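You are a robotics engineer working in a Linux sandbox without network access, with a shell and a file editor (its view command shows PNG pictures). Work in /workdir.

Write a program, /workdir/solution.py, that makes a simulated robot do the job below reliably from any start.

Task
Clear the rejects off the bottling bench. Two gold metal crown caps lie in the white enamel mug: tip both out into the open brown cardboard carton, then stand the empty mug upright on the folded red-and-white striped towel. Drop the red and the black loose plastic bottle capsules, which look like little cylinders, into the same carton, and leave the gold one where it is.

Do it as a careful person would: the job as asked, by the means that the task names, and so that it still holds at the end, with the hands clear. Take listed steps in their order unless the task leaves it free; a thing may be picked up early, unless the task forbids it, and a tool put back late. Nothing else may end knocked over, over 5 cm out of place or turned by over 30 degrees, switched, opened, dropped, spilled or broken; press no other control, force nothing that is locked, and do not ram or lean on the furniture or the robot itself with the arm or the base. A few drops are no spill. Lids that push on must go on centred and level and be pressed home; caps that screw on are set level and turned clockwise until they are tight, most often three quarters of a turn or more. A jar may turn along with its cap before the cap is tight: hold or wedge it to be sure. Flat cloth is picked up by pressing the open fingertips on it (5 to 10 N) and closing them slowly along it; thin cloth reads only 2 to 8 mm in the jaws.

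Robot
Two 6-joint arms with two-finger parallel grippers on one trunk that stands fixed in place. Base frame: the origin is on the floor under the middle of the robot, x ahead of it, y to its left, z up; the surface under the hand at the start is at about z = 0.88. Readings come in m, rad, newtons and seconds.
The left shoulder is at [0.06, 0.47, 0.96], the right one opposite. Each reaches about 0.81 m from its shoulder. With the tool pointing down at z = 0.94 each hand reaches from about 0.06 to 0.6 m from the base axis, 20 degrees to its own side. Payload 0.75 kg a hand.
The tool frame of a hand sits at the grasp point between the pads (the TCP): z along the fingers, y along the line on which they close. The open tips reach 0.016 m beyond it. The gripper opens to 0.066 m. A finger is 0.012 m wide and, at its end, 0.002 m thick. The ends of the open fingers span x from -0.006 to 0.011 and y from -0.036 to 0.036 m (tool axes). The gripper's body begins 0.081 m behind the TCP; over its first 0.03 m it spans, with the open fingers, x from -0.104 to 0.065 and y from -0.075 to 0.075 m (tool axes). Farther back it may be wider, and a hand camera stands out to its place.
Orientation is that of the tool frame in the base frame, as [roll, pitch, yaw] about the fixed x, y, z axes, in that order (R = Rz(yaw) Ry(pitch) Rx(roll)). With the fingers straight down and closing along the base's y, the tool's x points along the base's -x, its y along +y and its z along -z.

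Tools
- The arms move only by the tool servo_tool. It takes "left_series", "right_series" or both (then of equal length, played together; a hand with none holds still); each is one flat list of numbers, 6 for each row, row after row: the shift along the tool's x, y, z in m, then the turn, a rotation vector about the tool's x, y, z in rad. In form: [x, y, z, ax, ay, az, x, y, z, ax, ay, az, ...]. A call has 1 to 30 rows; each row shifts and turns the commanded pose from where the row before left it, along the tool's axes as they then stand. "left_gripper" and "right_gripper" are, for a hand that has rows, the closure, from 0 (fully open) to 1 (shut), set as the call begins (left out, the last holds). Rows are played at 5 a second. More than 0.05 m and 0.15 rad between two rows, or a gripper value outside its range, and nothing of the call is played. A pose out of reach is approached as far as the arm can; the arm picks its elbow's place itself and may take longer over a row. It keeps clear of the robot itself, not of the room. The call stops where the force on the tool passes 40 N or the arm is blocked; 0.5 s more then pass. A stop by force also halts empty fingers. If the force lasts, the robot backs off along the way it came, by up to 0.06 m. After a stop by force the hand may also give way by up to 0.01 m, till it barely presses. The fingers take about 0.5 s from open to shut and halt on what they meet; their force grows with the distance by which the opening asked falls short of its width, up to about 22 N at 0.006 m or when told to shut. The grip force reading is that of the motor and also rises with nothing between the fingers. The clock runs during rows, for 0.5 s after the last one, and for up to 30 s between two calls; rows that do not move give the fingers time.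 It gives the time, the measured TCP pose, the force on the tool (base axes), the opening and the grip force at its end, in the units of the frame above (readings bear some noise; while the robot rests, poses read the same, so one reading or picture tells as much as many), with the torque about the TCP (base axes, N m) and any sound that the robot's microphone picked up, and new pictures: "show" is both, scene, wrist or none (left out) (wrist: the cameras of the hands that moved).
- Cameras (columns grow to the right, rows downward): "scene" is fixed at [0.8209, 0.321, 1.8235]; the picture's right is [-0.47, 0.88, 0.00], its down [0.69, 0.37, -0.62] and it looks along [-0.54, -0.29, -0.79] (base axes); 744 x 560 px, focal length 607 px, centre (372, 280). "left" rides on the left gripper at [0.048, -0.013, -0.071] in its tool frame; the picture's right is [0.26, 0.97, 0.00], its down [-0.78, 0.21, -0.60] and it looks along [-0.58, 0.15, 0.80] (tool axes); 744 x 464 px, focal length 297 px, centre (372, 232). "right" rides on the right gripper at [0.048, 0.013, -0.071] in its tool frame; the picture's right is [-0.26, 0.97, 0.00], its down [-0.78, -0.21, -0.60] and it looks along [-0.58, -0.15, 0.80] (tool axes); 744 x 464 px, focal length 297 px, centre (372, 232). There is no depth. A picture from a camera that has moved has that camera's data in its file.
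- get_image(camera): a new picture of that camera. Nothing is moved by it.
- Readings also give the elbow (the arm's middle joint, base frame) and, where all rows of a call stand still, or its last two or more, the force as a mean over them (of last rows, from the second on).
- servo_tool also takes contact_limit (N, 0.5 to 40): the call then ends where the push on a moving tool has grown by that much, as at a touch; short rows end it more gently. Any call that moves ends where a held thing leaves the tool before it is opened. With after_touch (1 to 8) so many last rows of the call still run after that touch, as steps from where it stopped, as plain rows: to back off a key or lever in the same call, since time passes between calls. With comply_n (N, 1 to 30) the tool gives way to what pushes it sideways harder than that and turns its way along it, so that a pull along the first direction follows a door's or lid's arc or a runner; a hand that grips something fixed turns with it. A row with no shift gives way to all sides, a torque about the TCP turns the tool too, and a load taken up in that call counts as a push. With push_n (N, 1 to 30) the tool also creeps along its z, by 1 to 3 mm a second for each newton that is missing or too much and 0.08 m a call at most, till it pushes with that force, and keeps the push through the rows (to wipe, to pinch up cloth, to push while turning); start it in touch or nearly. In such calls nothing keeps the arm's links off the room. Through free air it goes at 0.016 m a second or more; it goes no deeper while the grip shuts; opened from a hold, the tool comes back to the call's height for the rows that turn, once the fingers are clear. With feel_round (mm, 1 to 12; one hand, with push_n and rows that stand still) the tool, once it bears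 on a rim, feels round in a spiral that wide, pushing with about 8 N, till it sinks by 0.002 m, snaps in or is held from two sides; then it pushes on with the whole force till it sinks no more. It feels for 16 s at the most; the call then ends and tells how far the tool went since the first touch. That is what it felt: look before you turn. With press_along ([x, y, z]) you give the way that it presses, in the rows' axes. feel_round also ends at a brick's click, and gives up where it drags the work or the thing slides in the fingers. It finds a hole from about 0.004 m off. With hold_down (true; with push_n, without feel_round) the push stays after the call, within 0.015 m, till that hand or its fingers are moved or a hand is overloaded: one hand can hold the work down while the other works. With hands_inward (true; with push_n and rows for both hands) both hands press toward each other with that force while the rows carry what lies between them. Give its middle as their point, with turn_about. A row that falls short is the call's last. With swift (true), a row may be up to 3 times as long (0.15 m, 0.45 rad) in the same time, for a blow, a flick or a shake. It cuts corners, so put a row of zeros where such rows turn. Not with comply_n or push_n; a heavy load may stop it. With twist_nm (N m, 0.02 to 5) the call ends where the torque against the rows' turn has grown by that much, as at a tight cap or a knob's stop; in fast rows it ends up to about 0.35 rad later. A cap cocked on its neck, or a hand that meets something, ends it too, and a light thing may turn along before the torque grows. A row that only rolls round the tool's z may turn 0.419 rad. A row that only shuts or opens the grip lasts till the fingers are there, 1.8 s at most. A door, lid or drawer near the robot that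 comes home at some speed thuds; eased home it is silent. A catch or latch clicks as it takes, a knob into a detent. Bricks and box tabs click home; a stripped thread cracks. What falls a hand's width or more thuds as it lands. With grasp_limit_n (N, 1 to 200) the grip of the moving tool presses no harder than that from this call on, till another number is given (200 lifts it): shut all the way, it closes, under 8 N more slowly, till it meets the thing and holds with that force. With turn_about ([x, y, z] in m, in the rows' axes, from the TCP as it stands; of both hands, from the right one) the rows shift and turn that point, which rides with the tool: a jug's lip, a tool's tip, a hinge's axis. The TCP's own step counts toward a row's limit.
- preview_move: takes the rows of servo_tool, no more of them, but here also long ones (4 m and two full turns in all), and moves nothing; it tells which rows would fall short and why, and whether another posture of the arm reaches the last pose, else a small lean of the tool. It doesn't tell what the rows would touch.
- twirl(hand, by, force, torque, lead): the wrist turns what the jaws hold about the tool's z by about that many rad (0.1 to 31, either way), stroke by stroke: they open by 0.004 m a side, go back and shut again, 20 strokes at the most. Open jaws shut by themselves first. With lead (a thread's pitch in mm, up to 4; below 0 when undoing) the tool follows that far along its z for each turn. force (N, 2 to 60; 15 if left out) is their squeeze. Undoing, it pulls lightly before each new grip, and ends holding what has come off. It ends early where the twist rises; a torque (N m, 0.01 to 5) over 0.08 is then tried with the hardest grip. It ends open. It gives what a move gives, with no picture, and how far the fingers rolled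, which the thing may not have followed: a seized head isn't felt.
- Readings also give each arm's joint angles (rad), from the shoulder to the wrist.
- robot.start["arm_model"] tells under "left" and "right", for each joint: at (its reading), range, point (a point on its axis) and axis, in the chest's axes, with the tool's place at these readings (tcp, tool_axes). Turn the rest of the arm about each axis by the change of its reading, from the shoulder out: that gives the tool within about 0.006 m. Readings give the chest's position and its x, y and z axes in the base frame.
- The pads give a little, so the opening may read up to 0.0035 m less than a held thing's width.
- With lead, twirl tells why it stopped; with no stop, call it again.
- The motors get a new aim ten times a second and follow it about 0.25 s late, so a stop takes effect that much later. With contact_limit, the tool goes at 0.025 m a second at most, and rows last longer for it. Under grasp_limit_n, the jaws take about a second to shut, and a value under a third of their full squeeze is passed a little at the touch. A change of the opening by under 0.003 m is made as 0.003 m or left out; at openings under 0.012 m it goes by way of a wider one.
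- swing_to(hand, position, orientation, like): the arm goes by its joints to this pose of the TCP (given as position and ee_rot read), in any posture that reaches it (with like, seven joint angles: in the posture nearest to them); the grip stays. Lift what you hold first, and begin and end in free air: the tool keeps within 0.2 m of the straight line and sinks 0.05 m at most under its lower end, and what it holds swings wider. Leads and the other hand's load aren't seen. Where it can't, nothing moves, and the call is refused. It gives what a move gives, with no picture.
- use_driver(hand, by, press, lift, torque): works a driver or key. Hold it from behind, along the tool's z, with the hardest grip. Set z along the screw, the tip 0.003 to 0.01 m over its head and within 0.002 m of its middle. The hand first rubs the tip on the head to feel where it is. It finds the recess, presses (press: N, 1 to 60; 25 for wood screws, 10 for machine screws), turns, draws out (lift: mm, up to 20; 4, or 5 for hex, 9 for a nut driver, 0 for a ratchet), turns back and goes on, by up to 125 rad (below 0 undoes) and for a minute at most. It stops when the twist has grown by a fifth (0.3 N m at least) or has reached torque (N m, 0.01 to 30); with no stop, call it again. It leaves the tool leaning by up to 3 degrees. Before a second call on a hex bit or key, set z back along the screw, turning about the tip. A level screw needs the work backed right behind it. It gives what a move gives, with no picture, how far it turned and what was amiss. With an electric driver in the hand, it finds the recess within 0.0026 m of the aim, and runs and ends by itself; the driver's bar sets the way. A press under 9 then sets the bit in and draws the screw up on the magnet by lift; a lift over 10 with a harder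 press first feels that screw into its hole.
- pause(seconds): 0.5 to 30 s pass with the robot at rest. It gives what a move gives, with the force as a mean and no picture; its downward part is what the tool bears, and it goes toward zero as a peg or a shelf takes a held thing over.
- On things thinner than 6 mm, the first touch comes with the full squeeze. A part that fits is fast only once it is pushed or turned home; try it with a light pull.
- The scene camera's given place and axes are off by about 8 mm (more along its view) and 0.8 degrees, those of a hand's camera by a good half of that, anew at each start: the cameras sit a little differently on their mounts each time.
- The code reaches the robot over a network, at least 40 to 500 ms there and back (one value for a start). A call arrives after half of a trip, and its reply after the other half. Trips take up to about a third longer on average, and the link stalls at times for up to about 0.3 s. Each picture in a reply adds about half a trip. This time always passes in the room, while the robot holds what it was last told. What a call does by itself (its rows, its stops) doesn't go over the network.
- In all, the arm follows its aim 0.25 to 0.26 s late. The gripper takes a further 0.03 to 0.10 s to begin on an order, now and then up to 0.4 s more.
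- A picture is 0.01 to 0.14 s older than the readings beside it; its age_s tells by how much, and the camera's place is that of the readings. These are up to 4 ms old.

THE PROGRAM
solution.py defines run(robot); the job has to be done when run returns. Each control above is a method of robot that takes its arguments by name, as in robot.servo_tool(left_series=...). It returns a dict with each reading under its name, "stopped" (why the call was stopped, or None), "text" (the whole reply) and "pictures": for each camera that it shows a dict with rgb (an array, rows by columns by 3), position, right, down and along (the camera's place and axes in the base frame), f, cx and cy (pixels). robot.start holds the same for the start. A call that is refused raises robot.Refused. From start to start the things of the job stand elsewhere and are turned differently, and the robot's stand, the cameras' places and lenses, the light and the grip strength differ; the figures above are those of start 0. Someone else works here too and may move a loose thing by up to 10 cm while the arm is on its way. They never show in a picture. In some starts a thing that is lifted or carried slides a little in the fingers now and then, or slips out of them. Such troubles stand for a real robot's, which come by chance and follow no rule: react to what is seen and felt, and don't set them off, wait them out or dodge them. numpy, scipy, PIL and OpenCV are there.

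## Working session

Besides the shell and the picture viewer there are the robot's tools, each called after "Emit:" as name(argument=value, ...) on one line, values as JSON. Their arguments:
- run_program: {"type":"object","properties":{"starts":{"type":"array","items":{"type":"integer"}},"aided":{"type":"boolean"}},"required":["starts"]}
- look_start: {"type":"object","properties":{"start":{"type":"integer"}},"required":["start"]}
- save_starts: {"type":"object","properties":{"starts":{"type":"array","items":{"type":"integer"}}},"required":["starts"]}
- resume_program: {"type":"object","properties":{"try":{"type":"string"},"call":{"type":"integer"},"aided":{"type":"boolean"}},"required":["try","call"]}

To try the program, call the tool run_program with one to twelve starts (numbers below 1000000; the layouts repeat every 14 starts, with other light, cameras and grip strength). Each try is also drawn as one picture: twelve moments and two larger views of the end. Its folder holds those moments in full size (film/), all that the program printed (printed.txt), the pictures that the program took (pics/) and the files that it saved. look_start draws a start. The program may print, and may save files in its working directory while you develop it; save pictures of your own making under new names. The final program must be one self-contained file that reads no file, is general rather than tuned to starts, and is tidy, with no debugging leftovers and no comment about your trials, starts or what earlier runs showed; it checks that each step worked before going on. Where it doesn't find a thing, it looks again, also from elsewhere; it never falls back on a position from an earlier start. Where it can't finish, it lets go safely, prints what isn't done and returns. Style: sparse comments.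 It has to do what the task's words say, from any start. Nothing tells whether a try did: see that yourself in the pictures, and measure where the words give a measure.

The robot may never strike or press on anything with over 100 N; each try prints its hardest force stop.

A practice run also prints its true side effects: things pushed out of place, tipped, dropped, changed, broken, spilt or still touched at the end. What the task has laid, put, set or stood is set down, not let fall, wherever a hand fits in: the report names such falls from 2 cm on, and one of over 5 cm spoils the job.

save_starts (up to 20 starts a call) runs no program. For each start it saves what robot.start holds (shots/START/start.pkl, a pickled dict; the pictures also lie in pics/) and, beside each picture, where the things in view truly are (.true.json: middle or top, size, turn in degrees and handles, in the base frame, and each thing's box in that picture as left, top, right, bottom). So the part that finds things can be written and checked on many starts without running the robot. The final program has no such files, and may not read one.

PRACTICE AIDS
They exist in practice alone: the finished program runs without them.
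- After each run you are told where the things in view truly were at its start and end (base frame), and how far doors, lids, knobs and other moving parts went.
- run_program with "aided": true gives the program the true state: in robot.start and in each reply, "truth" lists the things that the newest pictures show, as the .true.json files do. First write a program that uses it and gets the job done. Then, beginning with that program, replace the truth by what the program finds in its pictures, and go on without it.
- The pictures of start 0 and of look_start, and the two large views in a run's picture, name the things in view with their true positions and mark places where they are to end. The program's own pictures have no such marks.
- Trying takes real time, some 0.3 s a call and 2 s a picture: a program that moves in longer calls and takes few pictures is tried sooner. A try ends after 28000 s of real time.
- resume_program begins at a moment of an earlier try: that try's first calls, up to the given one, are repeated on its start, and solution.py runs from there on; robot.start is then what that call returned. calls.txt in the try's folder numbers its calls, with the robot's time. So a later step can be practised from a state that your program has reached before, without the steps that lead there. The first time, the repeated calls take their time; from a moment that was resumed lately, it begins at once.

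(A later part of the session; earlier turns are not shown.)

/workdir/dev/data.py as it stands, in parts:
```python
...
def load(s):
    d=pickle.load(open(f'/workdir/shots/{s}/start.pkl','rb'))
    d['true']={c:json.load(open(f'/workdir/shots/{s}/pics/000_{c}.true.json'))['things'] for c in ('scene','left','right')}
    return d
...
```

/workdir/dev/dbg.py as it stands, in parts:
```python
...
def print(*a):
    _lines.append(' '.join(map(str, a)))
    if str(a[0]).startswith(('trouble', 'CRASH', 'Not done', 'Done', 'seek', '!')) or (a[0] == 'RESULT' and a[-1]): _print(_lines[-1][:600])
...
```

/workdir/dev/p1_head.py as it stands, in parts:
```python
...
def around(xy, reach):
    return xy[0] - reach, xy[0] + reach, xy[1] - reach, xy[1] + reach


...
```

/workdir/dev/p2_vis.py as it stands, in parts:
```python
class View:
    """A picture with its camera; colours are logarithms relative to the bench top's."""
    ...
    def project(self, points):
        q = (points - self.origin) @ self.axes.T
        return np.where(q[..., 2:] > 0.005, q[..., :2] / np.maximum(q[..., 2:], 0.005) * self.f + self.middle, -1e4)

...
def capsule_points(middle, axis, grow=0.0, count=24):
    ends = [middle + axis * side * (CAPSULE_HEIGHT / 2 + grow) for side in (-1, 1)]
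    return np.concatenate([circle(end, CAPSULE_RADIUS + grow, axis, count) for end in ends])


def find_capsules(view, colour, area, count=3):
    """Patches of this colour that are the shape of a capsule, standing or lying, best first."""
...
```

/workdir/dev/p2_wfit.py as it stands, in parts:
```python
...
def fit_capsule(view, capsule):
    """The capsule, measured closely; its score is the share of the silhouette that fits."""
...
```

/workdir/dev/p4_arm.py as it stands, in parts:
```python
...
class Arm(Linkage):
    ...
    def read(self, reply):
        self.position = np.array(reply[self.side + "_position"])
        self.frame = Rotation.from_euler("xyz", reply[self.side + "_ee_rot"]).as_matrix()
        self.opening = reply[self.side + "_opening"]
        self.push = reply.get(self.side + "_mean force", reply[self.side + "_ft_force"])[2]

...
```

```bash
cd /workdir && cat dev/p2_wfit.py dev/p3_kin.py dev/p4_arm.py
```

```text
def fit_edges(view, shape, guess, spread, reaches, search):
    """Adjusts the parameters of a convex shape till its silhouette lies on what search finds
    along the normals. Returns them with the share of the visible silhouette that fits."""
    params, share = np.array(guess, float), 0.0
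    for reach in reaches:
        corners = view.project(shape(params))
        if (corners == -1e4).any():
            return params, 0.0
        first = cv2.convexHull(np.float32(corners), returnPoints=False).ravel()
        second = np.roll(first, -1)
        sides = corners[second] - corners[first]
        ends = np.append(0, np.cumsum(norm(sides, axis=1)))
        position = np.interp((np.arange(120) + 0.5) * ends[-1] / 120, ends, np.arange(len(ends)))
        side, blend = position.astype(int), position[:, None] % 1

        def silhouette(values):
            points = shape(values)
            return view.project(points[first[side]] * (1 - blend) + points[second[side]] * blend)

        pixels = silhouette(params)
        normals = sides[side][:, ::-1] * [1, -1] / norm(sides[side], axis=1)[:, None]
        normals *= np.sign(((pixels - pixels.mean(0)) * normals).sum(1))[:, None]
        steps = np.arange(-np.ceil(reach), np.ceil(reach) + 0.1, 0.5)
        probes = pixels[:, None] + normals[:, None] * steps[:, None]
        response = search(probes, normals[:, None]) * (view.sample(view.free, probes) > 0.99)
        best = (response * (1 - 0.4 * (steps / steps[-1]) ** 2)).argmax(1)
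        visible = view.sample(view.free, pixels) > 0.99
        weight = ramp(response[np.arange(len(best)), best], 0.2, 1.0) * visible
        edges, start = probes[np.arange(len(best)), best], params

        def misses(values):
            return ((silhouette(values) - edges) * normals).sum(1)

        soft = max(reach / 4, 1.0)
        params = start + spread * least_squares(
            lambda x: np.append(weight * misses(start + x * spread) / soft, 0.5 * ((start - guess) / spread + x)),
            np.zeros(len(guess)), loss="cauchy").x
        share = float((weight * (np.abs(misses(params)) < max(reach / 2, 1.5))).sum() / max(visible.sum(), 60))
    return params, share


def rising_edge(view, image, width, height):
    return lambda probes, normals: (view.sample(image, probes + normals * width)
                                    - view.sample(image, probes - normals * width)) / height


def true_scene_camera(view):
    """The scene camera's place and axes, corrected by the outline of the robot's own base plate."""
    corners = np.array(np.meshgrid(*PLATE)).reshape(3, -1).T - view.origin

    def moved(values):
        return view.origin + values[:3] + Rotation.from_rotvec(values[3:]).apply(corners)

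    plate = ramp(ndimage.gaussian_filter(view.blue - view.red, 1), 0.08, 0.24) * ramp(view.light, -2.4, -1.8)
    search = rising_edge(view, np.float32(1 - plate), 2.5, 0.7)
    values, share = fit_edges(view, moved, np.zeros(6), np.repeat([0.007, rad(0.7)], 3), (26, 14, 7, 4), search)
    if share < 0.35:
        values = np.zeros(6)
    back = Rotation.from_rotvec(-values[3:])
    return view.origin - back.apply(values[:3]), back.apply(view.axes)


def fit_rim(view, middle, axis=UP, tilting=False):
    """The mug's rim, measured closely: (middle, axis, share of the visible rim that fits)."""
    scale = view.f / view.depth(middle)
    width = 0.0035 * scale
    shade = cv2.GaussianBlur(view.colour[..., 0], (0, 0), max(0.0008 * scale, 0.5))
    ring = circle(0, MUG_RADIUS, axis, 64)

    def shape(values):
        return values[:3] + (Rotation.from_rotvec(values[3:]).apply(ring) if tilting else ring)

    def search(probes, normals):
        inner, on, outer = (view.sample(shade, probes + normals * width * k) for k in (-1, 0, 1))
        return np.minimum(inner - on, 2 * (outer - on) + 0.2) / 0.5

    guess = np.append(middle, np.zeros(3 * tilting))
    spread = np.array([0.01] * 3 + [0.15] * 3 * tilting)
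    values, share = fit_edges(view, shape, guess, spread, np.array([0.01, 0.006, 0.004, 0.003]) * scale, search)
    return values[:3], Rotation.from_rotvec(values[3:]).apply(axis) if tilting else axis, share


def fit_capsule(view, capsule):
    """The capsule, measured closely; its score is the share of the silhouette that fits."""
    scale, lying = view.f / view.depth(capsule.middle), capsule.axis[2] < 0.5
    points = capsule_points(0, capsule.axis)

    def shape(values):
        return values[:3] + points @ turn(values[3] * lying).T

    search = rising_edge(view, np.exp(view.light), max(0.0008 * scale, 1.2), 0.15)
    values, share = fit_edges(view, shape, np.append(capsule.middle, 0), np.array([0.01, 0.01, 0.01, 0.3]),
                              np.array([0.008, 0.005, 0.003, 0.002]) * scale, search)
    return Capsule(values[:3], turn(values[3] * lying) @ capsule.axis, share)


def finger_points(opening, side):
    return (FINGER + [0, opening / 2, 0]) * [1, side, 1]


def mount_error(view, position, axes, opening):
    """How far a hand camera sits from its given place, from where it sees the fingertips."""
    dark = np.float32(ramp(view.colour[..., 0], -0.6, -1.3))
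    fingers = [position + finger_points(opening, side) @ axes.T for side in (-1, 1)]
    tips, error = np.array([finger[0] for finger in fingers]), np.zeros(3)
    for reach in (50, 15, 6):
        seen, fits = [], []
        for finger, pixel in zip(fingers, view.project(tips - error)):
            u, v = np.round(pixel).astype(int)
            if not 30 + reach < min(u, v, dark.shape[1] - u, dark.shape[0] - v):
                return None
            model = np.float32(view.cover(finger - error)[v - 25:v + 26, u - 25:u + 26])
            window = dark[v - 25 - reach:v + 26 + reach, u - 25 - reach:u + 26 + reach]
            _, fit, _, corner = cv2.minMaxLoc(cv2.matchTemplate(window, model, cv2.TM_CCOEFF_NORMED))
            seen.append(pixel + corner - reach)
            fits.append(fit)
        result = least_squares(lambda e: (view.project(tips - e) - seen).ravel(), error, x_scale=0.001)
        error = result.x
    good = min(fits) > 0.8 and np.abs(result.fun).max() < 3 and norm(error) < 0.025
    return axes.T @ error if good else None


def hand_balls(opening):
    """The hand as balls (x, y, z, radius) in the tool frame."""
    finger = ((0.011, 0.002, 0.006), (0.0, 0.003, 0.008), (-0.014, 0.005, 0.011), (-0.03, 0.008, 0.015),
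              (-0.048, 0.013, 0.02), (-0.068, 0.018, 0.025))
    balls = [(0.002, side * (opening / 2 + y), z, r) for side in (-1, 1) for z, y, r in finger]
    balls += [(x, y, -0.102, 0.021) for y in np.linspace(-0.085, 0.085, 7) for x in (-0.01, 0.01)]
    balls += [(-0.085, 0, -0.112, 0.033), (-0.045, 0, -0.115, 0.024), (0.052, 0, -0.078, 0.024)]
    balls += [(0, 0, -0.13, 0.04), (0, 0, -0.165, 0.04), (0, 0, -0.2, 0.042)]
    return np.array(balls)


def shifted(pose, shift):
    return pose + np.pad(shift, (0, 3))


class Linkage:
    """An arm's geometry. A pose is (x, y, z, lean outward, lean to the left, roll): the angles
    count from a tool that points straight down, in the vertical plane through the shoulder."""

    def __init__(self, start, side):
        model = start["arm_model"][side]
        points = np.array(model["point"]) + start["chest position"]
        self.shoulder = points[1]
        upper = points[3] - points[1]
        self.upper, self.fore = norm(upper), norm(points[5] - points[3])
        self.hand = norm(np.array(model["tcp"]) - model["point"][5])
        self.most_slope = np.arctan2(upper[0], upper[2]) + model["range"][1][1] - model["at"][1]
        self.most_bend = model["range"][5][1]

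    def bearing(self, point):
        return np.arctan2(point[..., 1] - self.shoulder[1], point[..., 0] - self.shoulder[0])

    def frames(self, poses):
        swing = Rotation.from_rotvec(poses[..., [4, 3, 3]] * [1, -1, 0])
        down = Rotation.from_rotvec([0, np.pi, 0]) * Rotation.from_rotvec(poses[..., 5:] * UP)
        return (Rotation.from_rotvec(self.bearing(poses)[..., None] * UP) * swing * down).as_matrix()

    def pose_of(self, position, frame):
        tip = turn(-self.bearing(position)) @ frame[:, 2]
        pose = np.r_[position, np.arctan2(norm(tip[:2]), -tip[2]) * tip[:2] / max(norm(tip[:2]), 1e-9), 0]
        rest = self.frames(pose).T @ frame
        pose[5] = np.arctan2(rest[1, 0], rest[0, 0])
        return pose

    def bringing(self, point, target, lean=0.0, roll=0.0, slew=0.0):
        """The pose that brings a point of the tool frame to the target, leaning slew off the plane."""
        pose = np.r_[target, lean * np.cos(slew), lean * np.sin(slew), roll - slew]
        for _ in range(3):
            pose[:3] = target - self.frames(pose) @ point
        return pose

    def joints(self, position, frame):
        wrist = position - frame[..., 2] * self.hand
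        line = wrist - self.shoulder
        length = norm(line, axis=-1, keepdims=True)
        along = (length ** 2 + self.upper ** 2 - self.fore ** 2) / (2 * length)
        lift = UP - line * line[..., 2:] / length ** 2
        lift *= np.sqrt(np.maximum(self.upper ** 2 - along ** 2, 0)) / norm(lift, axis=-1, keepdims=True)
        return self.shoulder + line * along / length + lift, wrist

    def reaches(self, poses):
        frames = self.frames(poses)
        elbow, wrist = self.joints(poses[..., :3], frames)
        out = heading(self.bearing(poses))
        slope = np.arctan2(((elbow - self.shoulder) * out).sum(-1), elbow[..., 2] - self.shoulder[2])
        bend = np.arccos(np.clip(((wrist - elbow) * frames[..., 2]).sum(-1) / self.fore, -1, 1))
        return ((norm(wrist - self.shoulder, axis=-1) < self.upper + self.fore - 0.022)
                & (((wrist - self.shoulder) * out).sum(-1) > 0.08) & (slope < self.most_slope - 0.08)
                & (bend < self.most_bend - 0.1) & ((bend > 0.5) | (np.abs(poses[..., 4]) < 0.02)))

    def raised(self, pose, height, pull):
        """The pose lifted to this height and drawn towards the shoulder, leaning as reach requires."""
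        pose = shifted(pose, max(height - pose[2], 0) * UP - pull * heading(self.bearing(pose)))
        options = pose + np.outer(np.arange(0, max(0.9 - pose[3], 0.01), 0.08), np.eye(6)[3])
        reached = self.reaches(options)
        return options[reached.argmax()] if reached.any() else self.drawn_in(options[-1])

    def drawn_in(self, pose):
        """The pose drawn towards the shoulder as far as reach requires."""
        options = pose - np.outer(np.arange(0, 0.25, 0.005), np.pad(heading(self.bearing(pose)), (0, 3)))
        return options[self.reaches(options).argmax()]

    def path(self, poses, pace=1.0):
        steps = [poses[0][None]]
        for first, second in zip(poses, poses[1:]):
            angle = norm(second[3:] - first[3:]) + abs(self.bearing(second) - self.bearing(first))
            count = int(max(norm(second[:3] - first[:3]) / 0.03, angle / 0.09) / pace) + 1
            steps.append(np.linspace(first, second, count + 1)[1:])
        return np.concatenate(steps)

    def balls(self, position, frame, tool):
        elbow, wrist = self.joints(position, frame)
        links = np.concatenate([np.linspace(wrist, elbow, 8, axis=-2), np.linspace(elbow, self.shoulder, 8, axis=-2)], -2)
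        middles = np.concatenate([position[..., None, :] + tool[:, :3] @ frame.swapaxes(-1, -2), links], -2)
        return middles, np.append(tool[:, 3], np.full(16, 0.042))


class Trouble(Exception):
    """A step didn't work out."""


class Arm(Linkage):
    """One arm with its camera. The soft joints trail their command by what trim makes up for."""

    def __init__(self, robot, side):
        super().__init__(robot.start, side)
        self.robot, self.side = robot, side
        self.held, self.load = None, np.zeros((0, 4))
        self.mount_errors, self.bench_colour = [], None
        self.read(robot.start)
        self.take_over()
        self.bench_colour = self.view(robot.start["pictures"][side]).bench_colour

    def read(self, reply):
        self.position = np.array(reply[self.side + "_position"])
        self.frame = Rotation.from_euler("xyz", reply[self.side + "_ee_rot"]).as_matrix()
        self.opening = reply[self.side + "_opening"]
        self.push = reply.get(self.side + "_mean force", reply[self.side + "_ft_force"])[2]

    def take_over(self):
        self.pose, self.trim = self.pose_of(self.position, self.frame), np.zeros(3)
        self.command = self.pose.copy()

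    def tool(self, opening=None):
        return np.concatenate([hand_balls(self.opening if opening is None else opening), self.load])

    def move(self, *poses, pace=1.0, rest=0, opening=None, **options):
        steps = self.path([self.command, *(shifted(pose, self.trim) for pose in poses)], pace)
        frames = self.frames(steps)
        back = frames[:-1].swapaxes(1, 2)
        rows = [np.r_[frame @ shift, Rotation.from_matrix(frame @ following).as_rotvec()]
                for frame, shift, following in zip(back, np.diff(steps[:, :3], axis=0), frames[1:])]
        rows += [np.zeros(6)] * rest
        if opening is not None:
            options[self.side + "_gripper"] = 1 - opening / FULL_OPENING
        for first in range(0, len(rows), 30):
            reply = self.robot.servo_tool(**{self.side + "_series": np.ravel(rows[first:first + 30]).tolist()}, **options)
            self.read(reply)
            if reply["stopped"] or "out of reach" in reply["text"]:
                self.take_over()
                raise Trouble(f"the {self.side} arm was stopped ({reply['stopped'] or 'out of reach'})")
        self.command = steps[-1]
        if poses:
            self.pose = poses[-1].copy()

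    def settle(self, within=0.0025):
        for _ in range(4):
            error = self.pose[:3] - self.position
            if norm(error) < within:
                break
            self.trim = np.clip(self.trim + error, -0.04, 0.04)
            self.move(self.pose, rest=1)

    def grip(self, opening, force=200):
        self.move(rest=6, opening=opening, grasp_limit_n=force)

    def look(self):
        return self.view(self.robot.get_image(camera=self.side)["pictures"][self.side])

    def view(self, picture):
        if self.opening > 0.055:
            error = mount_error(View(picture, self.bench_colour), self.position, self.frame, self.opening)
            if error is not None:
                self.mount_errors.append(error)
        view = View(picture, self.bench_colour)
        if self.mount_errors:
            view.origin += self.frame @ np.median(self.mount_errors, axis=0)
        for side in (-1, 1):
            view.hide(self.position + finger_points(self.opening, side) @ self.frame.T)
        return view
```

```bash
cd /workdir && cat dev/p5_room.py dev/p6_job.py
```

```text
class Room:
    """What stands on the bench, and motions that keep clear of it."""

    def __init__(self):
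        self.carton, self.bottles, self.things = None, [], {}

    def note_bottles(self, view, area):
        """Takes in the bottles that a view shows, and forgets those that it shows to be gone."""
        heights = np.linspace(0.02, 0.11, 8)[:, None] * UP
        dark = np.float32(view.light < -0.25)
        old = [bottle for bottle in self.bottles if view.mean(dark, at(bottle.xy, BENCH) + heights, 1)[0] > 0.5]
        new = find_bottles(view, area)
        self.bottles = new + [bottle for bottle in old if all(norm(bottle.xy - other.xy) > 0.06 for other in new)]

    def gaps(self, arm, poses, tool, droop=0.0):
        """For each pose, the least gap between the arm and each obstacle."""
        middles, radii = arm.balls(poses[:, :3], arm.frames(poses), tool)
        xy, z = middles[..., :2], middles[..., 2] - droop
        posts = [Post(bottle.xy, radius, BENCH + height) for bottle in self.bottles
                 for height, radius in ((0.2, 0.0375), (0.3, 0.02))]
        posts += [post for thing in self.things.values() for post in thing]
        gaps = [np.hypot(np.maximum(norm(xy - post.xy, axis=-1) - post.radius, 0), np.maximum(z - post.top, 0))
                for post in posts]
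        gaps.append(z - BENCH + (xy[..., 0] < BENCH_EDGE))
        if self.carton:
            gaps.append(np.hypot(depth_inside(self.carton, CARTON_HALF, xy), np.maximum(z - CARTON_TOP, 0)))
        return (np.array(gaps) - radii).min(-1).T

    def risk(self, gaps):
        berth = np.where(np.arange(gaps.shape[-1]) < 2 * len(self.bottles), 0.018, 0.012)
        return np.exp(-gaps / berth).sum()

    def choose(self, arm, plans, what, opening=None):
        """Of plans (price, poses), the poses with the least price and risk."""
        best, tool = (np.inf, None), arm.tool(opening)
        for price, poses in sorted(plans, key=lambda plan: plan[0]):
            if price > best[0]:
                break
            steps = arm.path(poses, 0.7)
            if arm.reaches(steps).all():
                gaps = self.gaps(arm, steps, tool).min(0)
                cost = price + self.risk(gaps)
                if gaps.min() > 0 and cost < best[0]:
                    best = cost, poses
        if best[1] is None:
            raise Trouble(f"there is no clear way to {what}")
        return best[1]

    def travel(self, arm, goal, **options):
        routes = [[]]
        for height in (1.05, 1.1, 1.15, 1.2, 1.26):
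            for pull in (0, 0.07, 0.14):
                first, second = arm.raised(arm.pose, height, pull), arm.raised(goal, height, pull)
                routes += [[first], [second], [first, second]]
        best, tool = (np.inf, None), arm.tool(max(arm.opening, options.get("opening", 0)))
        for route in routes:
            steps = arm.path([arm.pose, *route, goal])
            price = 0.02 * len(steps)
            if price < best[0] and arm.reaches(steps[2:]).all():
                gaps = self.gaps(arm, steps, tool, droop=0.02)
                cost = price + self.risk(gaps)
                if (gaps >= np.minimum(gaps[[0, -1]].min(0) - 0.003, 0.005)).all() and cost < best[0]:
                    best = cost, route
        if best[1] is None:
            raise Trouble(f"there is no clear route for the {arm.side} arm")
        arm.move(*best[1], goal, **options)

    def viewpoint(self, arm, target, leans):
        plans = [(0.3 * abs(lean - leans[0]) + 0.1 * abs(roll) + back, [arm.bringing([-0.02, 0, back], target, lean, roll)])
                 for lean in leans for roll in rad([0, -30, 30, -60, 60]) for back in (0.17, 0.23)]
        return self.choose(arm, plans, "look at the bench", FULL_OPENING)[0]

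    def mug_grasp(self, arm, mug):
        """Poses over and at the rim, with one finger inside the mug."""
        plans = []
        for lean in rad([0, 8, 16]):
            for roll in rad(np.arange(-100, 61, 10)):
                grasp = arm.bringing(RIM_IN_HAND, mug.rim, lean, roll)
                plans.append((3 * lean + 0.15 * abs(roll + 0.3), [arm.raised(grasp, grasp[2] + 0.06, 0), grasp]))
        return self.choose(arm, plans, "the mug's rim", RIM_OPENING)

    def tipping(self, arm, mug):
        """Poses that tip the mug, hanging under the fingers, so that the caps land in the carton."""
        plans = []
        for offset in grid(around((0, 0), 0.041), 0.02).reshape(-1, 2):
            poses, target = [], self.carton.xy + offset
            for lean in rad(np.arange(85, 156, 10)):
                pose = np.r_[target, 1.15 + 0.06 * ramp(lean, 1.8, 2.4), lean, 0, rad(45)]
                for _ in range(3):
                    frame = arm.frames(pose)
                    axis = frame @ mug.axis
                    down = axis * axis[2] - UP
                    lip = frame @ mug.rim + MUG_RADIUS * down / norm(down)
                    pose[:2] = target - lip[:2] - THROW * axis[:2] / norm(axis[:2])
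                poses.append(pose)
                if axis[2] < np.cos(rad(133)):
                    break
            for rise in (0, 0.02, 0.04, 0.07):
                reached = [arm.drawn_in(shifted(pose, rise * UP)) for pose in poses]
                landings = (target + np.subtract(reached, poses)[:, :2])[-4:-1]
                margin = depth_inside(self.carton, CARTON_HALF, landings).min()
                if margin > 0.03:
                    ready = arm.drawn_in(np.r_[reached[0][:3] + 0.02 * UP, rad(55), 0, rad(45)])
                    plans.append((12 * (CARTON_HALF[1] - margin) + 2 * norm(landings[0] - self.carton.xy) + 4 * rise,
                                  [arm.raised(ready, 0, 0.02), *reached]))
        return self.choose(arm, plans, "tip the mug over the carton")

    def standing(self, arm, mug, foot):
        """Poses over and at the place where the held mug is to stand upright."""
        plans, tilt = [], np.cross(mug.axis, -UP)
        upright = Rotation.from_rotvec(tilt * np.arcsin(norm(tilt)) / max(norm(tilt), 1e-9)).as_matrix()
        for roll in rad(np.arange(-90, 61, 15)):
            frame = arm.frames(np.r_[foot, 0, 0, roll]) @ upright
            pose = arm.pose_of(foot + MUG_HEIGHT * UP - frame @ mug.rim, frame)
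            if arm.reaches(pose):
                plans.append((0.15 * abs(roll), [arm.raised(pose, pose[2] + 0.09, 0), shifted(pose, 0.04 * UP)]))
        above, near = self.choose(arm, plans, "stand the mug down")
        return above, shifted(near, -0.04 * UP)

    def capsule_grasp(self, arm, capsule):
        """Poses short of the capsule and with the fingers on both sides of it."""
        plans, across = [], np.arctan2(capsule.axis[1], capsule.axis[0]) - arm.bearing(capsule.middle)
        for slew in rad(np.arange(-90, 91, 15)) if capsule.axis[2] > 0.5 else wrap(across + np.array([0, np.pi])):
            for lean in rad(np.arange(0, 51, 10)):
                grasp = arm.bringing(CAPSULE_IN_HAND, capsule.middle, lean, slew=slew)
                hover = shifted(grasp, -0.065 * arm.frames(grasp)[:, 2])
                plans.append((0.2 * abs(slew) + 0.3 * abs(lean - 0.4), [hover, grasp, shifted(grasp, 0.05 * UP)]))
        return self.choose(arm, plans, "the capsule", FULL_OPENING)[:2]

    def dropping(self, arm, taken):
        """Poses over and in the carton's mouth, away from the places of earlier drops."""
        plans = []
        for offset in grid(around((0, 0), 0.041), 0.02).reshape(-1, 2):
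            xy = self.carton.xy + offset
            price = 3 * norm(offset) + sum(20 * max(0.045 - norm(xy - other), 0) for other in taken)
            for lean, roll, height in product(rad([25, 40]), rad([0, -50, 50]), (0.99, 1.02, 1.05)):
                pose = arm.bringing(CAPSULE_IN_HAND, at(xy, height), lean, roll)
                plans.append((price + 5 * height + 0.2 * (lean + abs(roll)), [arm.raised(pose, 1.08, 0), pose]))
        return self.choose(arm, plans, "the carton", 0.06)


class Job:
    def __init__(self, robot):
        self.robot, self.room = robot, Room()
        self.left, self.right = Arm(robot, "left"), Arm(robot, "right")
        self.scene_camera = self.scene_colour = self.towel = None
        self.mug, self.mug_full, self.tipped = None, True, False
        self.drops = []

    # Looking

    def scene(self):
        """A view from the scene camera with the robot masked; keeps track of the carton."""
        view = View(self.robot.get_image(camera="scene")["pictures"]["scene"], self.scene_colour)
        if self.scene_camera:
            view.origin, view.axes = self.scene_camera
        for arm in (self.left, self.right):
            view.hide_balls(*arm.balls(arm.position, arm.frame, arm.tool()))
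        self.track_carton(view)
        if self.room.carton:
            view.hide(box_points(self.room.carton, CARTON_HALF + 0.003, CARTON_TOP))
        if not self.scene_camera:
            self.scene_camera, self.scene_colour = true_scene_camera(view), view.bench_colour
            self.room.carton = None
            return self.scene()
        return view

    def track_carton(self, view):
        known = self.room.carton
        if known and carton_score(view, known.xy, known.yaw) > 0.75 * known.score:
            return
        found = find_carton(view, around(known.xy, 0.12) if known else (0.24, 0.66, -0.3, 0.4))
        print("carton", found)
        if found.score > 0.4:
            self.room.carton = found

    def carton_stayed(self):
        before = self.room.carton
        self.scene()
        return norm(self.room.carton.xy - before.xy) < 0.012 and abs(np.sin(self.room.carton.yaw - before.yaw)) < 0.15

    def survey(self):
        """Notes where the scene camera shows the things; returns likely places by name."""
        view, places = self.scene(), {"mug": []}
        rim, score = find_mug(view, WORK_AREA[:3] + (0.25,), BENCH + 0.008)
        if score > 0.15:
            places["mug"].append(rim[:2])
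            view.hide(mug_points(rim, radius=0.06))
        towel = find_towel(view, WORK_AREA[:3] + (-0.1,))
        if towel.score > 0.4:
            self.towel = towel
        if self.towel:
            view.hide(box_points(self.towel, TOWEL_HALF + 0.005, TOWEL_TOP))
        self.room.note_bottles(view, (0.3, 0.76, -0.45, 0.75))
        for colour in ("red", "black"):
            found = find_capsules(view, colour, WORK_AREA[:2] + (-0.2, WORK_AREA[3]))
            places[colour] = [capsule.middle[:2] for capsule in found if capsule.score > 0.3]
        print("survey", self.towel, np.array([b.xy for b in self.room.bottles]).round(3).tolist(), places)
        return places

    def seek(self, arm, name, guesses, height, leans, find):
        """Looks at the guessed places, then over the arm's side of the bench, till find
        returns (place, result) from nearly above the place."""
        sweep = [(x, y * np.sign(arm.shoulder[1])) for y in (0.3, 0.46, 0.14, -0.02) for x in (0.3, 0.42, 0.54)]
        for xy in [*guesses, *sweep]:
            for _ in range(3):
                try:
                    self.room.travel(arm, self.room.viewpoint(arm, at(xy, height), leans), rest=1, opening=FULL_OPENING)
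                except Trouble as trouble:
                    print("seek", trouble)
                    break
                found = find(arm.look(), xy)
                if found is None:
                    break
                if norm(found[0][:2] - xy) < 0.035:
                    return found[1]
                xy = found[0][:2]
        raise Trouble(f"the {name} wasn't found")

    def measure_mug(self, view, xy, reach):
        rim, score = find_mug(view, around(xy, reach), BENCH + 0.008)
        if score > 0.4:
            rim, _, share = fit_rim(view, rim)
            print("mug", rim, round(score, 2), round(share, 2), view.origin)
            if share > 0.55:
                return rim
        return None

    def inspect_mug(self, guesses):
        """Finds the mug from above; notes whether it holds caps, and tells if it stands on the towel."""
        def find(view, xy):
            rim = self.measure_mug(view, xy, 0.16)
            return None if rim is None else (rim, (rim, view))

        rim, view = self.seek(self.right, "mug", guesses, BENCH + MUG_HEIGHT, rad([0, 10, 20, 30, 40]), find)
        self.mug = Mug(rim, UP, find_handle(view, rim))
        self.mug_full = not self.tipped or gold_share(view, rim) > 0.012
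        print("handle", self.mug.handle, "gold", gold_share(view, rim))
        self.room.things["mug"] = [Post(rim[:2], MUG_RADIUS + 0.003, rim[2]),
                                   Post((rim + 0.058 * self.mug.handle)[:2], 0.018, rim[2])]
        view.hide(np.concatenate([mug_points(rim), mug_points(rim + 0.06 * self.mug.handle, radius=0.016)]))
        towel = find_towel(view, around(rim, 0.1))
        print("towel", towel, depth_inside(towel, TOWEL_HALF, rim))
        return towel.score > 0.2 and depth_inside(towel, TOWEL_HALF, rim) > MUG_RADIUS + 0.003

    # Handling

    def close_in(self, arm, hover, grasp, place, measure, opening):
        """Takes the open fingers to the grasp, following the thing as the hand camera sees it."""
        self.room.travel(arm, hover, rest=1)
        shift = np.zeros(3)
        for pose, within, leeway in ((hover, 0.006, 0.03), (grasp, 0.003, 0.014)):
            if pose is grasp:
                arm.move(shifted(pose, shift), pace=0.5, rest=1, opening=opening)
            arm.settle(within)
            seen = measure(arm.look(), place + shift, pose is hover)
            print("close in", None if seen is None else seen - place - shift, arm.pose[:3] - arm.position)
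            if seen is None or norm(seen - place - shift) > leeway:
                arm.move(shifted(hover, shift))
                raise Trouble("the thing isn't where it was")
            shift = seen - place
            arm.pose = shifted(pose, shift)
            arm.settle(within)
        return seen

    def lower(self, arm, pose):
        """Lowers what the hand holds till it stands, which should be at about this pose."""
        arm.move(shifted(pose, 0.04 * UP), pace=0.7, rest=1)
        arm.settle(0.005)
        arm.move(shifted(pose, 0.012 * UP), pace=0.4, rest=3)
        free = arm.push
        for _ in range(14):
            height = arm.position[2]
            arm.move(shifted(arm.pose, -0.004 * UP), rest=2)
            print("lower", arm.position - pose[:3], arm.push)
            if arm.push > free + 7 and height - arm.position[2] < 0.002:
                arm.move(shifted(arm.pose, 0.005 * UP))
                return
            free = min(free, arm.push)
        raise Trouble("nothing was felt under the load")

    def let_go(self, arm, opening, rise):
        arm.grip(opening)
        arm.held, arm.load = None, np.zeros((0, 4))
        arm.move(arm.raised(arm.pose, arm.position[2] + rise, 0), pace=0.6)

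    def park(self, arm):
        self.room.travel(arm, np.r_[0.27, 0.58 * np.sign(arm.shoulder[1]), 1.14, 0.1, 0, 0])

    # The mug

    def held_mug(self):
        """The mug in the right hand's tool frame, as its camera shows it; None if it isn't there."""
        arm, mug = self.right, self.right.held
        if mug is None:
            return None
        rim, axis, share = fit_rim(arm.look(), arm.position + arm.frame @ mug.rim, arm.frame @ mug.axis, tilting=True)
        print("held", (rim - arm.position) @ arm.frame, axis @ arm.frame, round(share, 2), arm.opening)
        if share < 0.4:
            return None
        mug = arm.held = Mug((rim - arm.position) @ arm.frame, axis @ arm.frame, mug.handle)
        middle = mug.rim - mug.axis * MUG_HEIGHT / 2
        arm.load = np.array([[*middle, 0.058], [*(middle + 0.052 * mug.handle), 0.032]])
        return mug

    def pick_mug(self):
        arm, mug = self.right, self.mug
        self.room.things["mug"] = self.room.things["mug"][1:]
        hover, grasp = self.room.mug_grasp(arm, mug)
        print("grasp", grasp)

        def measure(view, place, afar):
            if afar:
                return self.measure_mug(view, place, 0.05)
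            place, _, share = fit_rim(view, place)
            print("mug", place, round(share, 2), view.origin)
            return place if share > 0.45 else None

        place = self.close_in(arm, hover, grasp, mug.rim, measure, RIM_OPENING)
        arm.grip(0)
        del self.room.things["mug"]
        rim, axis = (place - arm.position) @ arm.frame, arm.frame[2] * [1, 0, 1]
        rim[1] = RIM_IN_HAND[1]
        arm.held = Mug(rim, axis / norm(axis), mug.handle @ arm.frame)
        arm.move(arm.raised(arm.pose, arm.pose[2] + 0.07, 0), pace=0.5, rest=1)

    def tip_mug(self, mug):
        arm = self.right
        ready, first, *poses = self.room.tipping(arm, mug)
        self.room.travel(arm, ready, pace=0.8)
        arm.move(first, pace=0.6, rest=1)
        arm.settle(0.006)
        try:
            if self.carton_stayed():
                print("tip", np.array(poses), self.room.carton)
                arm.move(*poses, pace=0.4, rest=4)
                self.tipped, self.mug_full = True, False
        finally:
            arm.move(*[pose for pose in poses[::-1] if pose[3] < arm.pose[3]], first, ready)

    def set_mug_down(self, pose, foot):
        self.lower(self.right, pose)
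        self.let_go(self.right, 0.04, 0.07)
        self.mug = Mug(foot + MUG_HEIGHT * UP, UP, self.mug.handle)
        self.room.things["mug"] = [Post(foot[:2], 0.075, self.mug.rim[2])]

    def stand_mug(self, mug):
        arm, foot = self.right, at(self.towel.xy, TOWEL_TOP)
        above, pose = self.room.standing(arm, mug, foot)
        if norm(arm.pose[:3] - above[:3]) > 0.015:
            self.room.travel(arm, above, rest=1)
            return
        seen = find_towel(self.scene(), around(foot, 0.12))
        print("towel", seen, self.towel)
        if seen.score > 0.25 and norm(seen.xy - self.towel.xy) > 0.02:
            self.towel = seen
        else:
            self.set_mug_down(pose, foot)

    def clear_mug(self):
        mug = self.held_mug()
        if mug is None:
            if self.right.held:
                self.let_go(self.right, 0.04, 0.05)
            guesses = [self.mug.rim[:2]] if self.mug else self.survey()["mug"]
            if self.inspect_mug(guesses) and not self.mug_full:
                return True
            self.pick_mug()
        elif self.mug_full:
            self.tip_mug(mug)
        else:
            self.stand_mug(mug)
        return False

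    def put_mug_back(self):
        mug = self.held_mug()
        if mug:
            foot = self.mug.rim - MUG_HEIGHT * UP
            above, pose = self.room.standing(self.right, mug, foot)
            self.room.travel(self.right, above)
            self.set_mug_down(pose, foot)

    # The capsules

    def measure_capsule(self, view, colour, xy, reach):
        area = np.clip(around(xy, reach), np.repeat(WORK_AREA[::2], 2), np.repeat(WORK_AREA[1::2], 2))
        for rough in find_capsules(view, colour, area):
            capsule = fit_capsule(view, rough)
            print(colour, rough.middle, rough.axis, round(rough.score, 2), capsule.middle, round(capsule.score, 2))
            if (rough.score > 0.55 and capsule.score > 0.6 and abs(capsule.middle[2] - rough.middle[2]) < 0.025
                    and depth_inside(self.room.carton, CARTON_HALF, capsule.middle) < 0):
                return capsule
        return None

    def pick_capsule(self, colour):
        arm, places = self.left, self.survey()
        for other in ("red", "black"):
            self.room.things[other] = [Post(xy, 0.022, BENCH + CAPSULE_HEIGHT) for xy in places[other][:1]]

        def find(view, xy):
            capsule = self.measure_capsule(view, colour, xy, 0.2)
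            return capsule and (capsule.middle, (capsule, view))

        capsule, view = self.seek(arm, f"{colour} capsule", places[colour], BENCH + 0.025, rad([20, 10, 30, 40, 50]), find)
        for other in ("red", "black"):
            near = capsule if other == colour else self.measure_capsule(view, other, capsule.middle, 0.15)
            if near:
                self.room.things[other] = [Post(near.middle[:2], 0.022, BENCH + CAPSULE_HEIGHT)]
                view.hide(capsule_points(near.middle, near.axis, 0.004))
        del self.room.things[colour]
        view.hide(box_points(self.room.carton, CARTON_HALF + 0.012, CARTON_TOP))
        self.room.note_bottles(view, around(capsule.middle, 0.22))
        print("bottles", np.array([b.xy for b in self.room.bottles]).round(3).tolist())
        hover, grasp = self.room.capsule_grasp(arm, capsule)
        print("grasp", grasp)

        def measure(view, place, afar):
            if afar:
                seen = self.measure_capsule(view, colour, place, 0.05)
                return seen and seen.middle
            seen = fit_capsule(view, capsule._replace(middle=place))
            print(colour, seen.middle, round(seen.score, 2))
            return seen.middle if seen.score > 0.5 else None

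        self.close_in(arm, hover, grasp, capsule.middle, measure, FULL_OPENING)
        arm.grip(0, force=10)
        arm.held, arm.load = capsule, np.array([[*CAPSULE_IN_HAND, 0.031]])
        arm.move(shifted(arm.pose, 0.05 * UP), pace=0.6, rest=1)

    def holds_capsule(self):
        return self.left.held is not None and 0.02 < self.left.opening < 0.055

    def drop_capsule(self):
        arm = self.left
        above, pose = self.room.dropping(arm, self.drops)
        self.room.travel(arm, above, rest=1)
        if not self.carton_stayed():
            return False
        arm.move(pose, pace=0.7, rest=1)
        print("drop", pose, arm.position, arm.opening)
        if not self.holds_capsule():
            raise Trouble("the capsule slipped out of the fingers")
        self.drops.append(arm.position[:2])
        self.let_go(arm, 0.06, 0.09)
        return True

    def clear_capsule(self, colour):
        if self.holds_capsule():
            return self.drop_capsule()
        if self.left.held:
            self.let_go(self.left, FULL_OPENING, 0.05)
        self.pick_capsule(colour)
        return False

    # The whole job

    def work(self, step, *arguments):
        """Repeats a step till it reports that it's done; returns what stood in the way, if anything."""
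        troubles = []
        for _ in range(24):
            try:
                if step(*arguments):
                    return None
            except Trouble as trouble:
                print("trouble:", trouble)
                troubles.append(str(trouble))
                if len(troubles) > 4:
                    break
        return troubles[-1] if troubles else "it didn't hold"

    def run(self):
        self.scene()
        self.park(self.left)
        print("RESULT mug:", self.work(self.clear_mug))
        self.put_mug_back()
        self.park(self.right)
        for colour in ("red", "black"):
            print("RESULT", colour, self.work(self.clear_capsule, colour))
        self.park(self.left)


def run(robot):
    Job(robot).run()
```

View /workdir/runs/008_start3/pics/006_right.png

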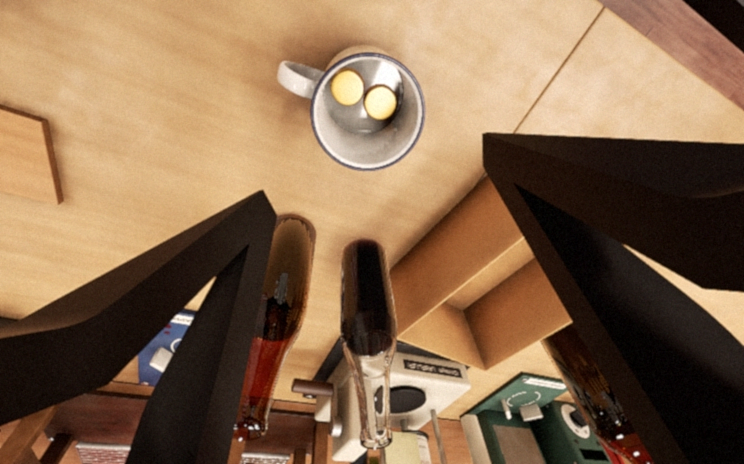

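```bash
cd /workdir && ls runs/008_start3 runs/008_start3/pics | head -150; cat dev/lib.py dev/data.py dev/show.py
```

```text
runs/008_start3:
calls.txt
film
film.png
log.pkl
pics
printed.txt
solution.py

runs/008_start3/pics:
000_left.json
000_left.png
000_right.json
000_right.png
000_scene.json
000_scene.png
001_scene.json
001_scene.png
002_scene.json
002_scene.png
004_scene.json
004_scene.png
006_right.json
006_right.png
011_right.json
011_right.png
019_right.json
019_right.png
025_right.json
025_right.png
034_scene.json
034_scene.png
040_right.json
040_right.png
043_right.json
043_right.png
044_scene.json
044_scene.png
057_right.json
057_right.png
060_right.json
060_right.png
067_right.json
067_right.png
073_right.json
073_right.png
075_right.json
075_right.png
076_scene.json
076_scene.png
089_right.json
089_right.png
092_right.json
092_right.png
101_right.json
101_right.png
108_right.json
108_right.png
110_right.json
110_right.png
112_right.json
112_right.png
113_scene.json
113_scene.png
124_right.json
124_right.png
127_right.json
127_right.png
133_right.json
133_right.png
139_right.json
139_right.png
141_right.json
141_right.png
142_scene.json
142_scene.png
154_right.json
154_right.png
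156_right.json
156_right.png
163_right.json
163_right.png
169_right.json
169_right.png
171_right.json
171_right.png
172_scene.json
172_scene.png
184_right.json
184_right.png
186_right.json
186_right.png
193_right.json
193_right.png
199_right.json
199_right.png
201_right.json
201_right.png
202_scene.json
202_scene.png
214_right.json
214_right.png
217_right.json
217_right.png
223_right.json
223_right.png
230_right.json
230_right.png
232_right.json
232_right.png
233_scene.json
233_scene.png
247_right.json
247_right.png
249_right.json
249_right.png
255_right.json
255_right.png
261_right.json
261_right.png
275_scene.json
275_scene.png
277_left.json
277_left.png
279_left.json
279_left.png
281_left.json
281_left.png
283_left.json
283_left.png
285_left.json
285_left.png
288_left.json
288_left.png
290_left.json
290_left.png
292_left.json
292_left.png
294_left.json
294_left.png
296_left.json
296_left.png
298_left.json
298_left.png
300_left.json
300_left.png
303_left.json
303_left.png
309_left.json
309_left.png
import glob
exec(''.join(open(f).read() for f in sorted(glob.glob('/workdir/dev/p[0-9]_*.py'))))
np.set_printoptions(precision=3,suppress=True,linewidth=200)
import json,pickle,numpy as np,glob,os
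def load(s):
    d=pickle.load(open(f'/workdir/shots/{s}/start.pkl','rb'))
    d['true']={c:json.load(open(f'/workdir/shots/{s}/pics/000_{c}.true.json'))['things'] for c in ('scene','left','right')}
    return d
_L={}
def layout(s):
    k=s%14
    if k not in _L:
        T={}
        for f in glob.glob('/workdir/shots/*'):
            n=int(os.path.basename(f))
            if n%14==k:
                for c in ('scene','left','right'):
                    for t in json.load(open(f'{f}/pics/000_{c}.true.json'))['things']:
                        T[(t['name'],tuple(t['centre']))]=t
        _L[k]=list(T.values())
    return _L[k]
def get(s,name): return [t for t in layout(s) if t['name']==name]
STARTS=sorted(int(os.path.basename(f)) for f in glob.glob('/workdir/shots/*'))
import sys,cv2,numpy as np,glob,os
def sheet(ims,out,cols=4,w=372):
    t=[]
    for name,im in ims:
        h=int(w*464/744) if all(i.shape[0]==464 for _,i in ims) else int(w*560/744)
        s=min(w/im.shape[1],h/im.shape[0]);r=cv2.resize(im,None,fx=s,fy=s,interpolation=cv2.INTER_AREA if s<1 else cv2.INTER_CUBIC)
        c=np.zeros((h,w,3),np.uint8);c[:r.shape[0],:r.shape[1]]=r[:h,:w]
        cv2.putText(c,str(name),(3,14),0,.45,(0,0,0),3);cv2.putText(c,str(name),(3,14),0,.45,(0,255,0),1);t.append(c)
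    while len(t)%cols:t.append(t[0]*0)
    cv2.imwrite(out,np.vstack([np.hstack(t[i:i+cols]) for i in range(0,len(t),cols)]))
if __name__=='__main__':
    cols=int(sys.argv[1]);fs=sys.argv[2:]
    sheet([(os.path.basename(f),cv2.imread(f)) for f in fs],'/tmp/a.png',cols,min(744,1400//cols))
```

```bash
cd /workdir && ls runs/008_start3/pics/*.png | tail -32 | tr '\n' ' '; grep -n "black\|red " runs/008_start3/printed.txt | cut -c1-200 | head -60
```

```text
runs/008_start3/pics/353_left.png runs/008_start3/pics/355_left.png runs/008_start3/pics/356_scene.png runs/008_start3/pics/358_left.png runs/008_start3/pics/360_left.png runs/008_start3/pics/362_left.png runs/008_start3/pics/364_left.png runs/008_start3/pics/366_left.png runs/008_start3/pics/368_left.png runs/008_start3/pics/370_left.png runs/008_start3/pics/373_left.png runs/008_start3/pics/375_left.png runs/008_start3/pics/377_left.png runs/008_start3/pics/379_left.png runs/008_start3/pics/381_left.png runs/008_start3/pics/383_left.png runs/008_start3/pics/385_left.png runs/008_start3/pics/387_left.png runs/008_start3/pics/389_left.png runs/008_start3/pics/392_left.png runs/008_start3/pics/394_left.png runs/008_start3/pics/395_scene.png runs/008_start3/pics/397_left.png runs/008_start3/pics/399_left.png runs/008_start3/pics/401_left.png runs/008_start3/pics/403_left.png runs/008_start3/pics/405_left.png runs/008_start3/pics/407_left.png runs/008_start3/pics/409_left.png runs/008_start3/pics/412_left.png runs/008_start3/pics/418_left.png runs/008_start3/pics/424_scene.png 7:survey Box(xy=array([ 0.351, -0.46 ]), yaw=np.float64(0.7330382858376184), score=0.7395972013473511) [[0.576, 0.234], [0.592, -0.19], [0.592, -0.09], [0.592, 0.558]] {'mug': [array([ 0.402, -0.174])
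371:survey Box(xy=array([ 0.351, -0.46 ]), yaw=np.float64(0.7330382858376184), score=0.7395972013473511) [[0.576, 0.234], [0.592, -0.19], [0.592, -0.09], [0.592, 0.558]] {'mug': [array([ 0.346, -0.468
374:red [0.36  0.226 0.905] [0. 0. 1.] 0.89 [0.364 0.224 0.901] 0.57
375:red [0.219 0.046 0.905] [0. 0. 1.] 0.4 [0.218 0.046 0.907] 0.2
378:red [0.357 0.224 0.905] [0. 0. 1.] 0.89 [0.363 0.219 0.9  ] 0.81
381:red [0.358 0.227 0.905] [0. 0. 1.] 0.88 [0.362 0.225 0.899] 0.57
382:red [0.216 0.005 0.905] [0. 0. 1.] 0.31 [0.219 0.002 0.906] 0.45
383:red [0.214 0.097 0.905] [0. 0. 1.] 0.18 [0.216 0.109 0.914] 0.4
386:red [0.371 0.216 0.905] [0. 0. 1.] 0.89 [0.37  0.217 0.907] 0.55
397:red [0.343 0.235 0.905] [0. 0. 1.] 0.83 [0.354 0.232 0.893] 0.69
400:red [0.359 0.228 0.905] [0. 0. 1.] 0.88 [0.363 0.225 0.899] 0.59
401:red [0.217 0.028 0.905] [0. 0. 1.] 0.26 [0.215 0.069 0.941] 0.44
402:red [0.213 0.129 0.905] [0. 0. 1.] 0.18 [0.216 0.139 0.907] 0.48
405:red [0.36  0.229 0.905] [0. 0. 1.] 0.71 [0.36  0.229 0.9  ] 0.73
408:red [0.358 0.228 0.905] [0. 0. 1.] 0.87 [0.363 0.225 0.899] 0.61
409:black [0.379 0.311 0.905] [0. 0. 1.] 0.85 [0.389 0.312 0.894] 0.76
414:red [0.348 0.243 0.905] [0. 0. 1.] 0.82 [0.364 0.249 0.892] 0.97
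422:red [0.373 0.253 0.897] 0.74
435:RESULT red None
437:survey Box(xy=array([ 0.351, -0.46 ]), yaw=np.float64(0.7330382858376184), score=0.7395972013473511) [[0.576, 0.234], [0.592, -0.19], [0.592, 0.558], [0.588, -0.086]] {'mug': [array([ 0.346, -0.46
440:black [0.395 0.306 0.905] [0. 0. 1.] 0.84 [0.399 0.305 0.899] 0.54
441:black [0.59  0.208 0.897] [-0.259  0.966  0.   ] 0.0 [0.516 0.246 0.955] 0.32
442:black [0.53  0.524 0.905] [0. 0. 1.] 0.0 [0.441 0.467 0.981] 0.56
445:black [0.511 0.221 0.905] [0. 0. 1.] 0.0 [0.468 0.213 0.938] 0.52
446:black [ 0.573 -0.183  0.905] [0. 0. 1.] 0.0 [ 0.454 -0.059  0.988] 0.82
447:black [0.51  0.065 0.905] [0. 0. 1.] 0.0 [0.517 0.066 0.911] 0.73
451:black [0.375 0.311 0.905] [0. 0. 1.] 0.72 [0.393 0.305 0.89 ] 0.76
454:black [0.391 0.307 0.905] [0. 0. 1.] 0.84 [0.396 0.304 0.899] 0.59
455:black [0.551 0.216 0.905] [0. 0. 1.] 0.0 [0.447 0.268 0.985] 0.44
456:black [0.524 0.522 0.905] [0. 0. 1.] 0.0 [0.434 0.467 0.98 ] 0.51
459:black [0.394 0.306 0.905] [0. 0. 1.] 0.86 [0.397 0.305 0.9  ] 0.55
460:black [0.552 0.219 0.905] [0. 0. 1.] 0.0 [0.452 0.269 0.99 ] 0.46
461:black [0.529 0.521 0.905] [0. 0. 1.] 0.0 [0.441 0.462 0.984] 0.54
464:black [0.722 0.48  0.897] [0. 1. 0.] 0.37 [0.719 0.477 0.899] 0.64
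465:black [0.601 0.212 0.897] [0. 1. 0.] 0.0 [0.543 0.245 0.954] 0.25
466:black [0.596 0.113 0.897] [-0.966  0.259  0.   ] 0.0 [0.614 0.101 0.888] 0.75
469:black [0.395 0.294 0.897] [-0.707  0.707  0.   ] 0.0 [0.394 0.303 0.896] 0.27
470:black [0.209 0.515 0.897] [0.259 0.966 0.   ] 0.0 [0.213 0.517 0.893] 0.52
471:black [0.542 0.523 0.905] [0. 0. 1.] 0.0 [0.42  0.5   0.976] 0.55
474:black [0.42  0.289 0.905] [0. 0. 1.] 0.91 [0.415 0.296 0.913] 0.55
475:black [0.559 0.536 0.905] [0. 0. 1.] 0.0 [0.468 0.508 0.975] 0.53
476:black [0.532 0.59  0.905] [0. 0. 1.] 0.0 [0.532 0.594 0.918] 0.47
479:black [0.637 0.579 0.897] [-0.866  0.5    0.   ] 0.0 [0.567 0.542 0.96 ] 0.27
480:black [0.528 0.583 0.905] [0. 0. 1.] 0.0 [0.532 0.592 0.891] 0.18
481:black [0.626 0.369 0.905] [0. 0. 1.] 0.0 [0.687 0.351 0.861] 0.73
484:black [0.363 0.312 0.905] [0. 0. 1.] 0.79 [0.382 0.318 0.885] 0.97
487:black [0.391 0.307 0.905] [0. 0. 1.] 0.82 [0.399 0.304 0.897] 0.55
488:black [0.558 0.219 0.897] [-0.5    0.866  0.   ] 0.0 [0.484 0.254 0.948] 0.5
489:black [0.524 0.523 0.905] [0. 0. 1.] 0.0 [0.436 0.474 0.975] 0.57
492:black [0.555 0.229 0.897] [0.866 0.5   0.   ] 0.0 [0.487 0.229 0.956] 0.23
493:black [0.417 0.014 0.905] [0. 0. 1.] 0.0 [0.427 0.014 0.922] 0.23
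494:black [ 0.399 -0.042  0.905] [0. 0. 1.] 0.0 [ 0.411 -0.052  0.896] 0.3
497:black [0.596 0.214 0.897] [0.5   0.866 0.   ] 0.0 [0.567 0.216 0.943] 0.19
498:black [0.626 0.233 0.905] [0. 0. 1.] 0.0 [0.628 0.232 0.907] 0.05
499:black [ 0.554 -0.021  0.905] [0. 0. 1.] 0.0 [ 0.591 -0.069  0.827] 0.38
502:black [ 0.221 -0.131  0.905] [0. 0. 1.] 0.0 [ 0.222 -0.307  0.74 ] 0.62
503:black [0.467 0.073 0.905] [0. 0. 1.] 0.0 [0.492 0.072 0.878] 0.2
504:black [ 0.213 -0.006  0.905] [0. 0. 1.] 0.0 [0.208 0.013 0.931] 0.31
507:black [ 0.567 -0.095  0.905] [0. 0. 1.] 0.32 [ 0.53  -0.067  0.939] 0.56
508:black [ 0.582 -0.19   0.897] [-0.966  0.259  0.   ] 0.0 [ 0.531 -0.136  0.937] 0.62
```

```bash
cd /workdir && cat > dev/t_c1.py <<'E'
exec(open('/workdir/dev/lib.py').read())
import json
from PIL import Image
def pic(f):
    d=json.load(open(f.replace('.png','.json'))); d['rgb']=np.array(Image.open(f).convert('RGB')); return d
R='/workdir/runs/008_start3/pics/'
bc=View(pic(R+'000_left.png')).bench_colour
out=[]
for n,col,xy in ((277,'red',(0.36,0.226)),(279,'red',(0.36,0.226)),(358,'black',(0.395,0.306)),(364,'black',(0.395,0.306))):
    p=pic(R+f'{n}_left.png'); v=View(p,bc)
    for rough in find_capsules(v,col,around(xy,0.08))[:1]:
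        c=fit_capsule(v,rough); print(n,rough,c)
        u,w=v.project(c.middle).astype(int); K=6
        im=cv2.resize(np.pad(p['rgb'],((50,50),(50,50),(0,0)))[w:w+100,u:u+100,::-1],None,fx=K,fy=K,interpolation=cv2.INTER_CUBIC).copy()
        for cc,colr in ((rough,(255,0,0)),(c,(0,255,0))):
            h=cv2.convexHull(np.float32((v.project(capsule_points(cc.middle,cc.axis))-[u-50,w-50]+0.5)*K))
            cv2.polylines(im,[h.astype(np.int32)],True,colr,1)
        out.append(im)
cv2.imwrite('/tmp/a.png',np.vstack([np.hstack(out[:2]),np.hstack(out[2:4])]))
E
python3 dev/t_c1.py
```

```text
277 Capsule(middle=array([0.364, 0.227, 0.905]), axis=array([0., 0., 1.]), score=np.float64(0.8819277667999268)) Capsule(middle=array([0.369, 0.223, 0.897]), axis=array([0., 0., 1.]), score=0.5693187077840169)
279 Capsule(middle=array([0.368, 0.217, 0.897]), axis=array([-0.866,  0.5  ,  0.   ]), score=np.float64(0.8781331181526184)) Capsule(middle=array([0.363, 0.223, 0.904]), axis=array([-0.84 ,  0.542,  0.   ]), score=0.9935387929280599)
358 Capsule(middle=array([0.398, 0.308, 0.905]), axis=array([0., 0., 1.]), score=np.float64(0.8446112656593323)) Capsule(middle=array([0.406, 0.305, 0.895]), axis=array([0., 0., 1.]), score=0.5666666666666667)
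364 Capsule(middle=array([0.392, 0.308, 0.905]), axis=array([0., 0., 1.]), score=np.float64(0.8344590449333191)) Capsule(middle=array([0.402, 0.306, 0.893]), axis=array([0., 0., 1.]), score=0.575)
```

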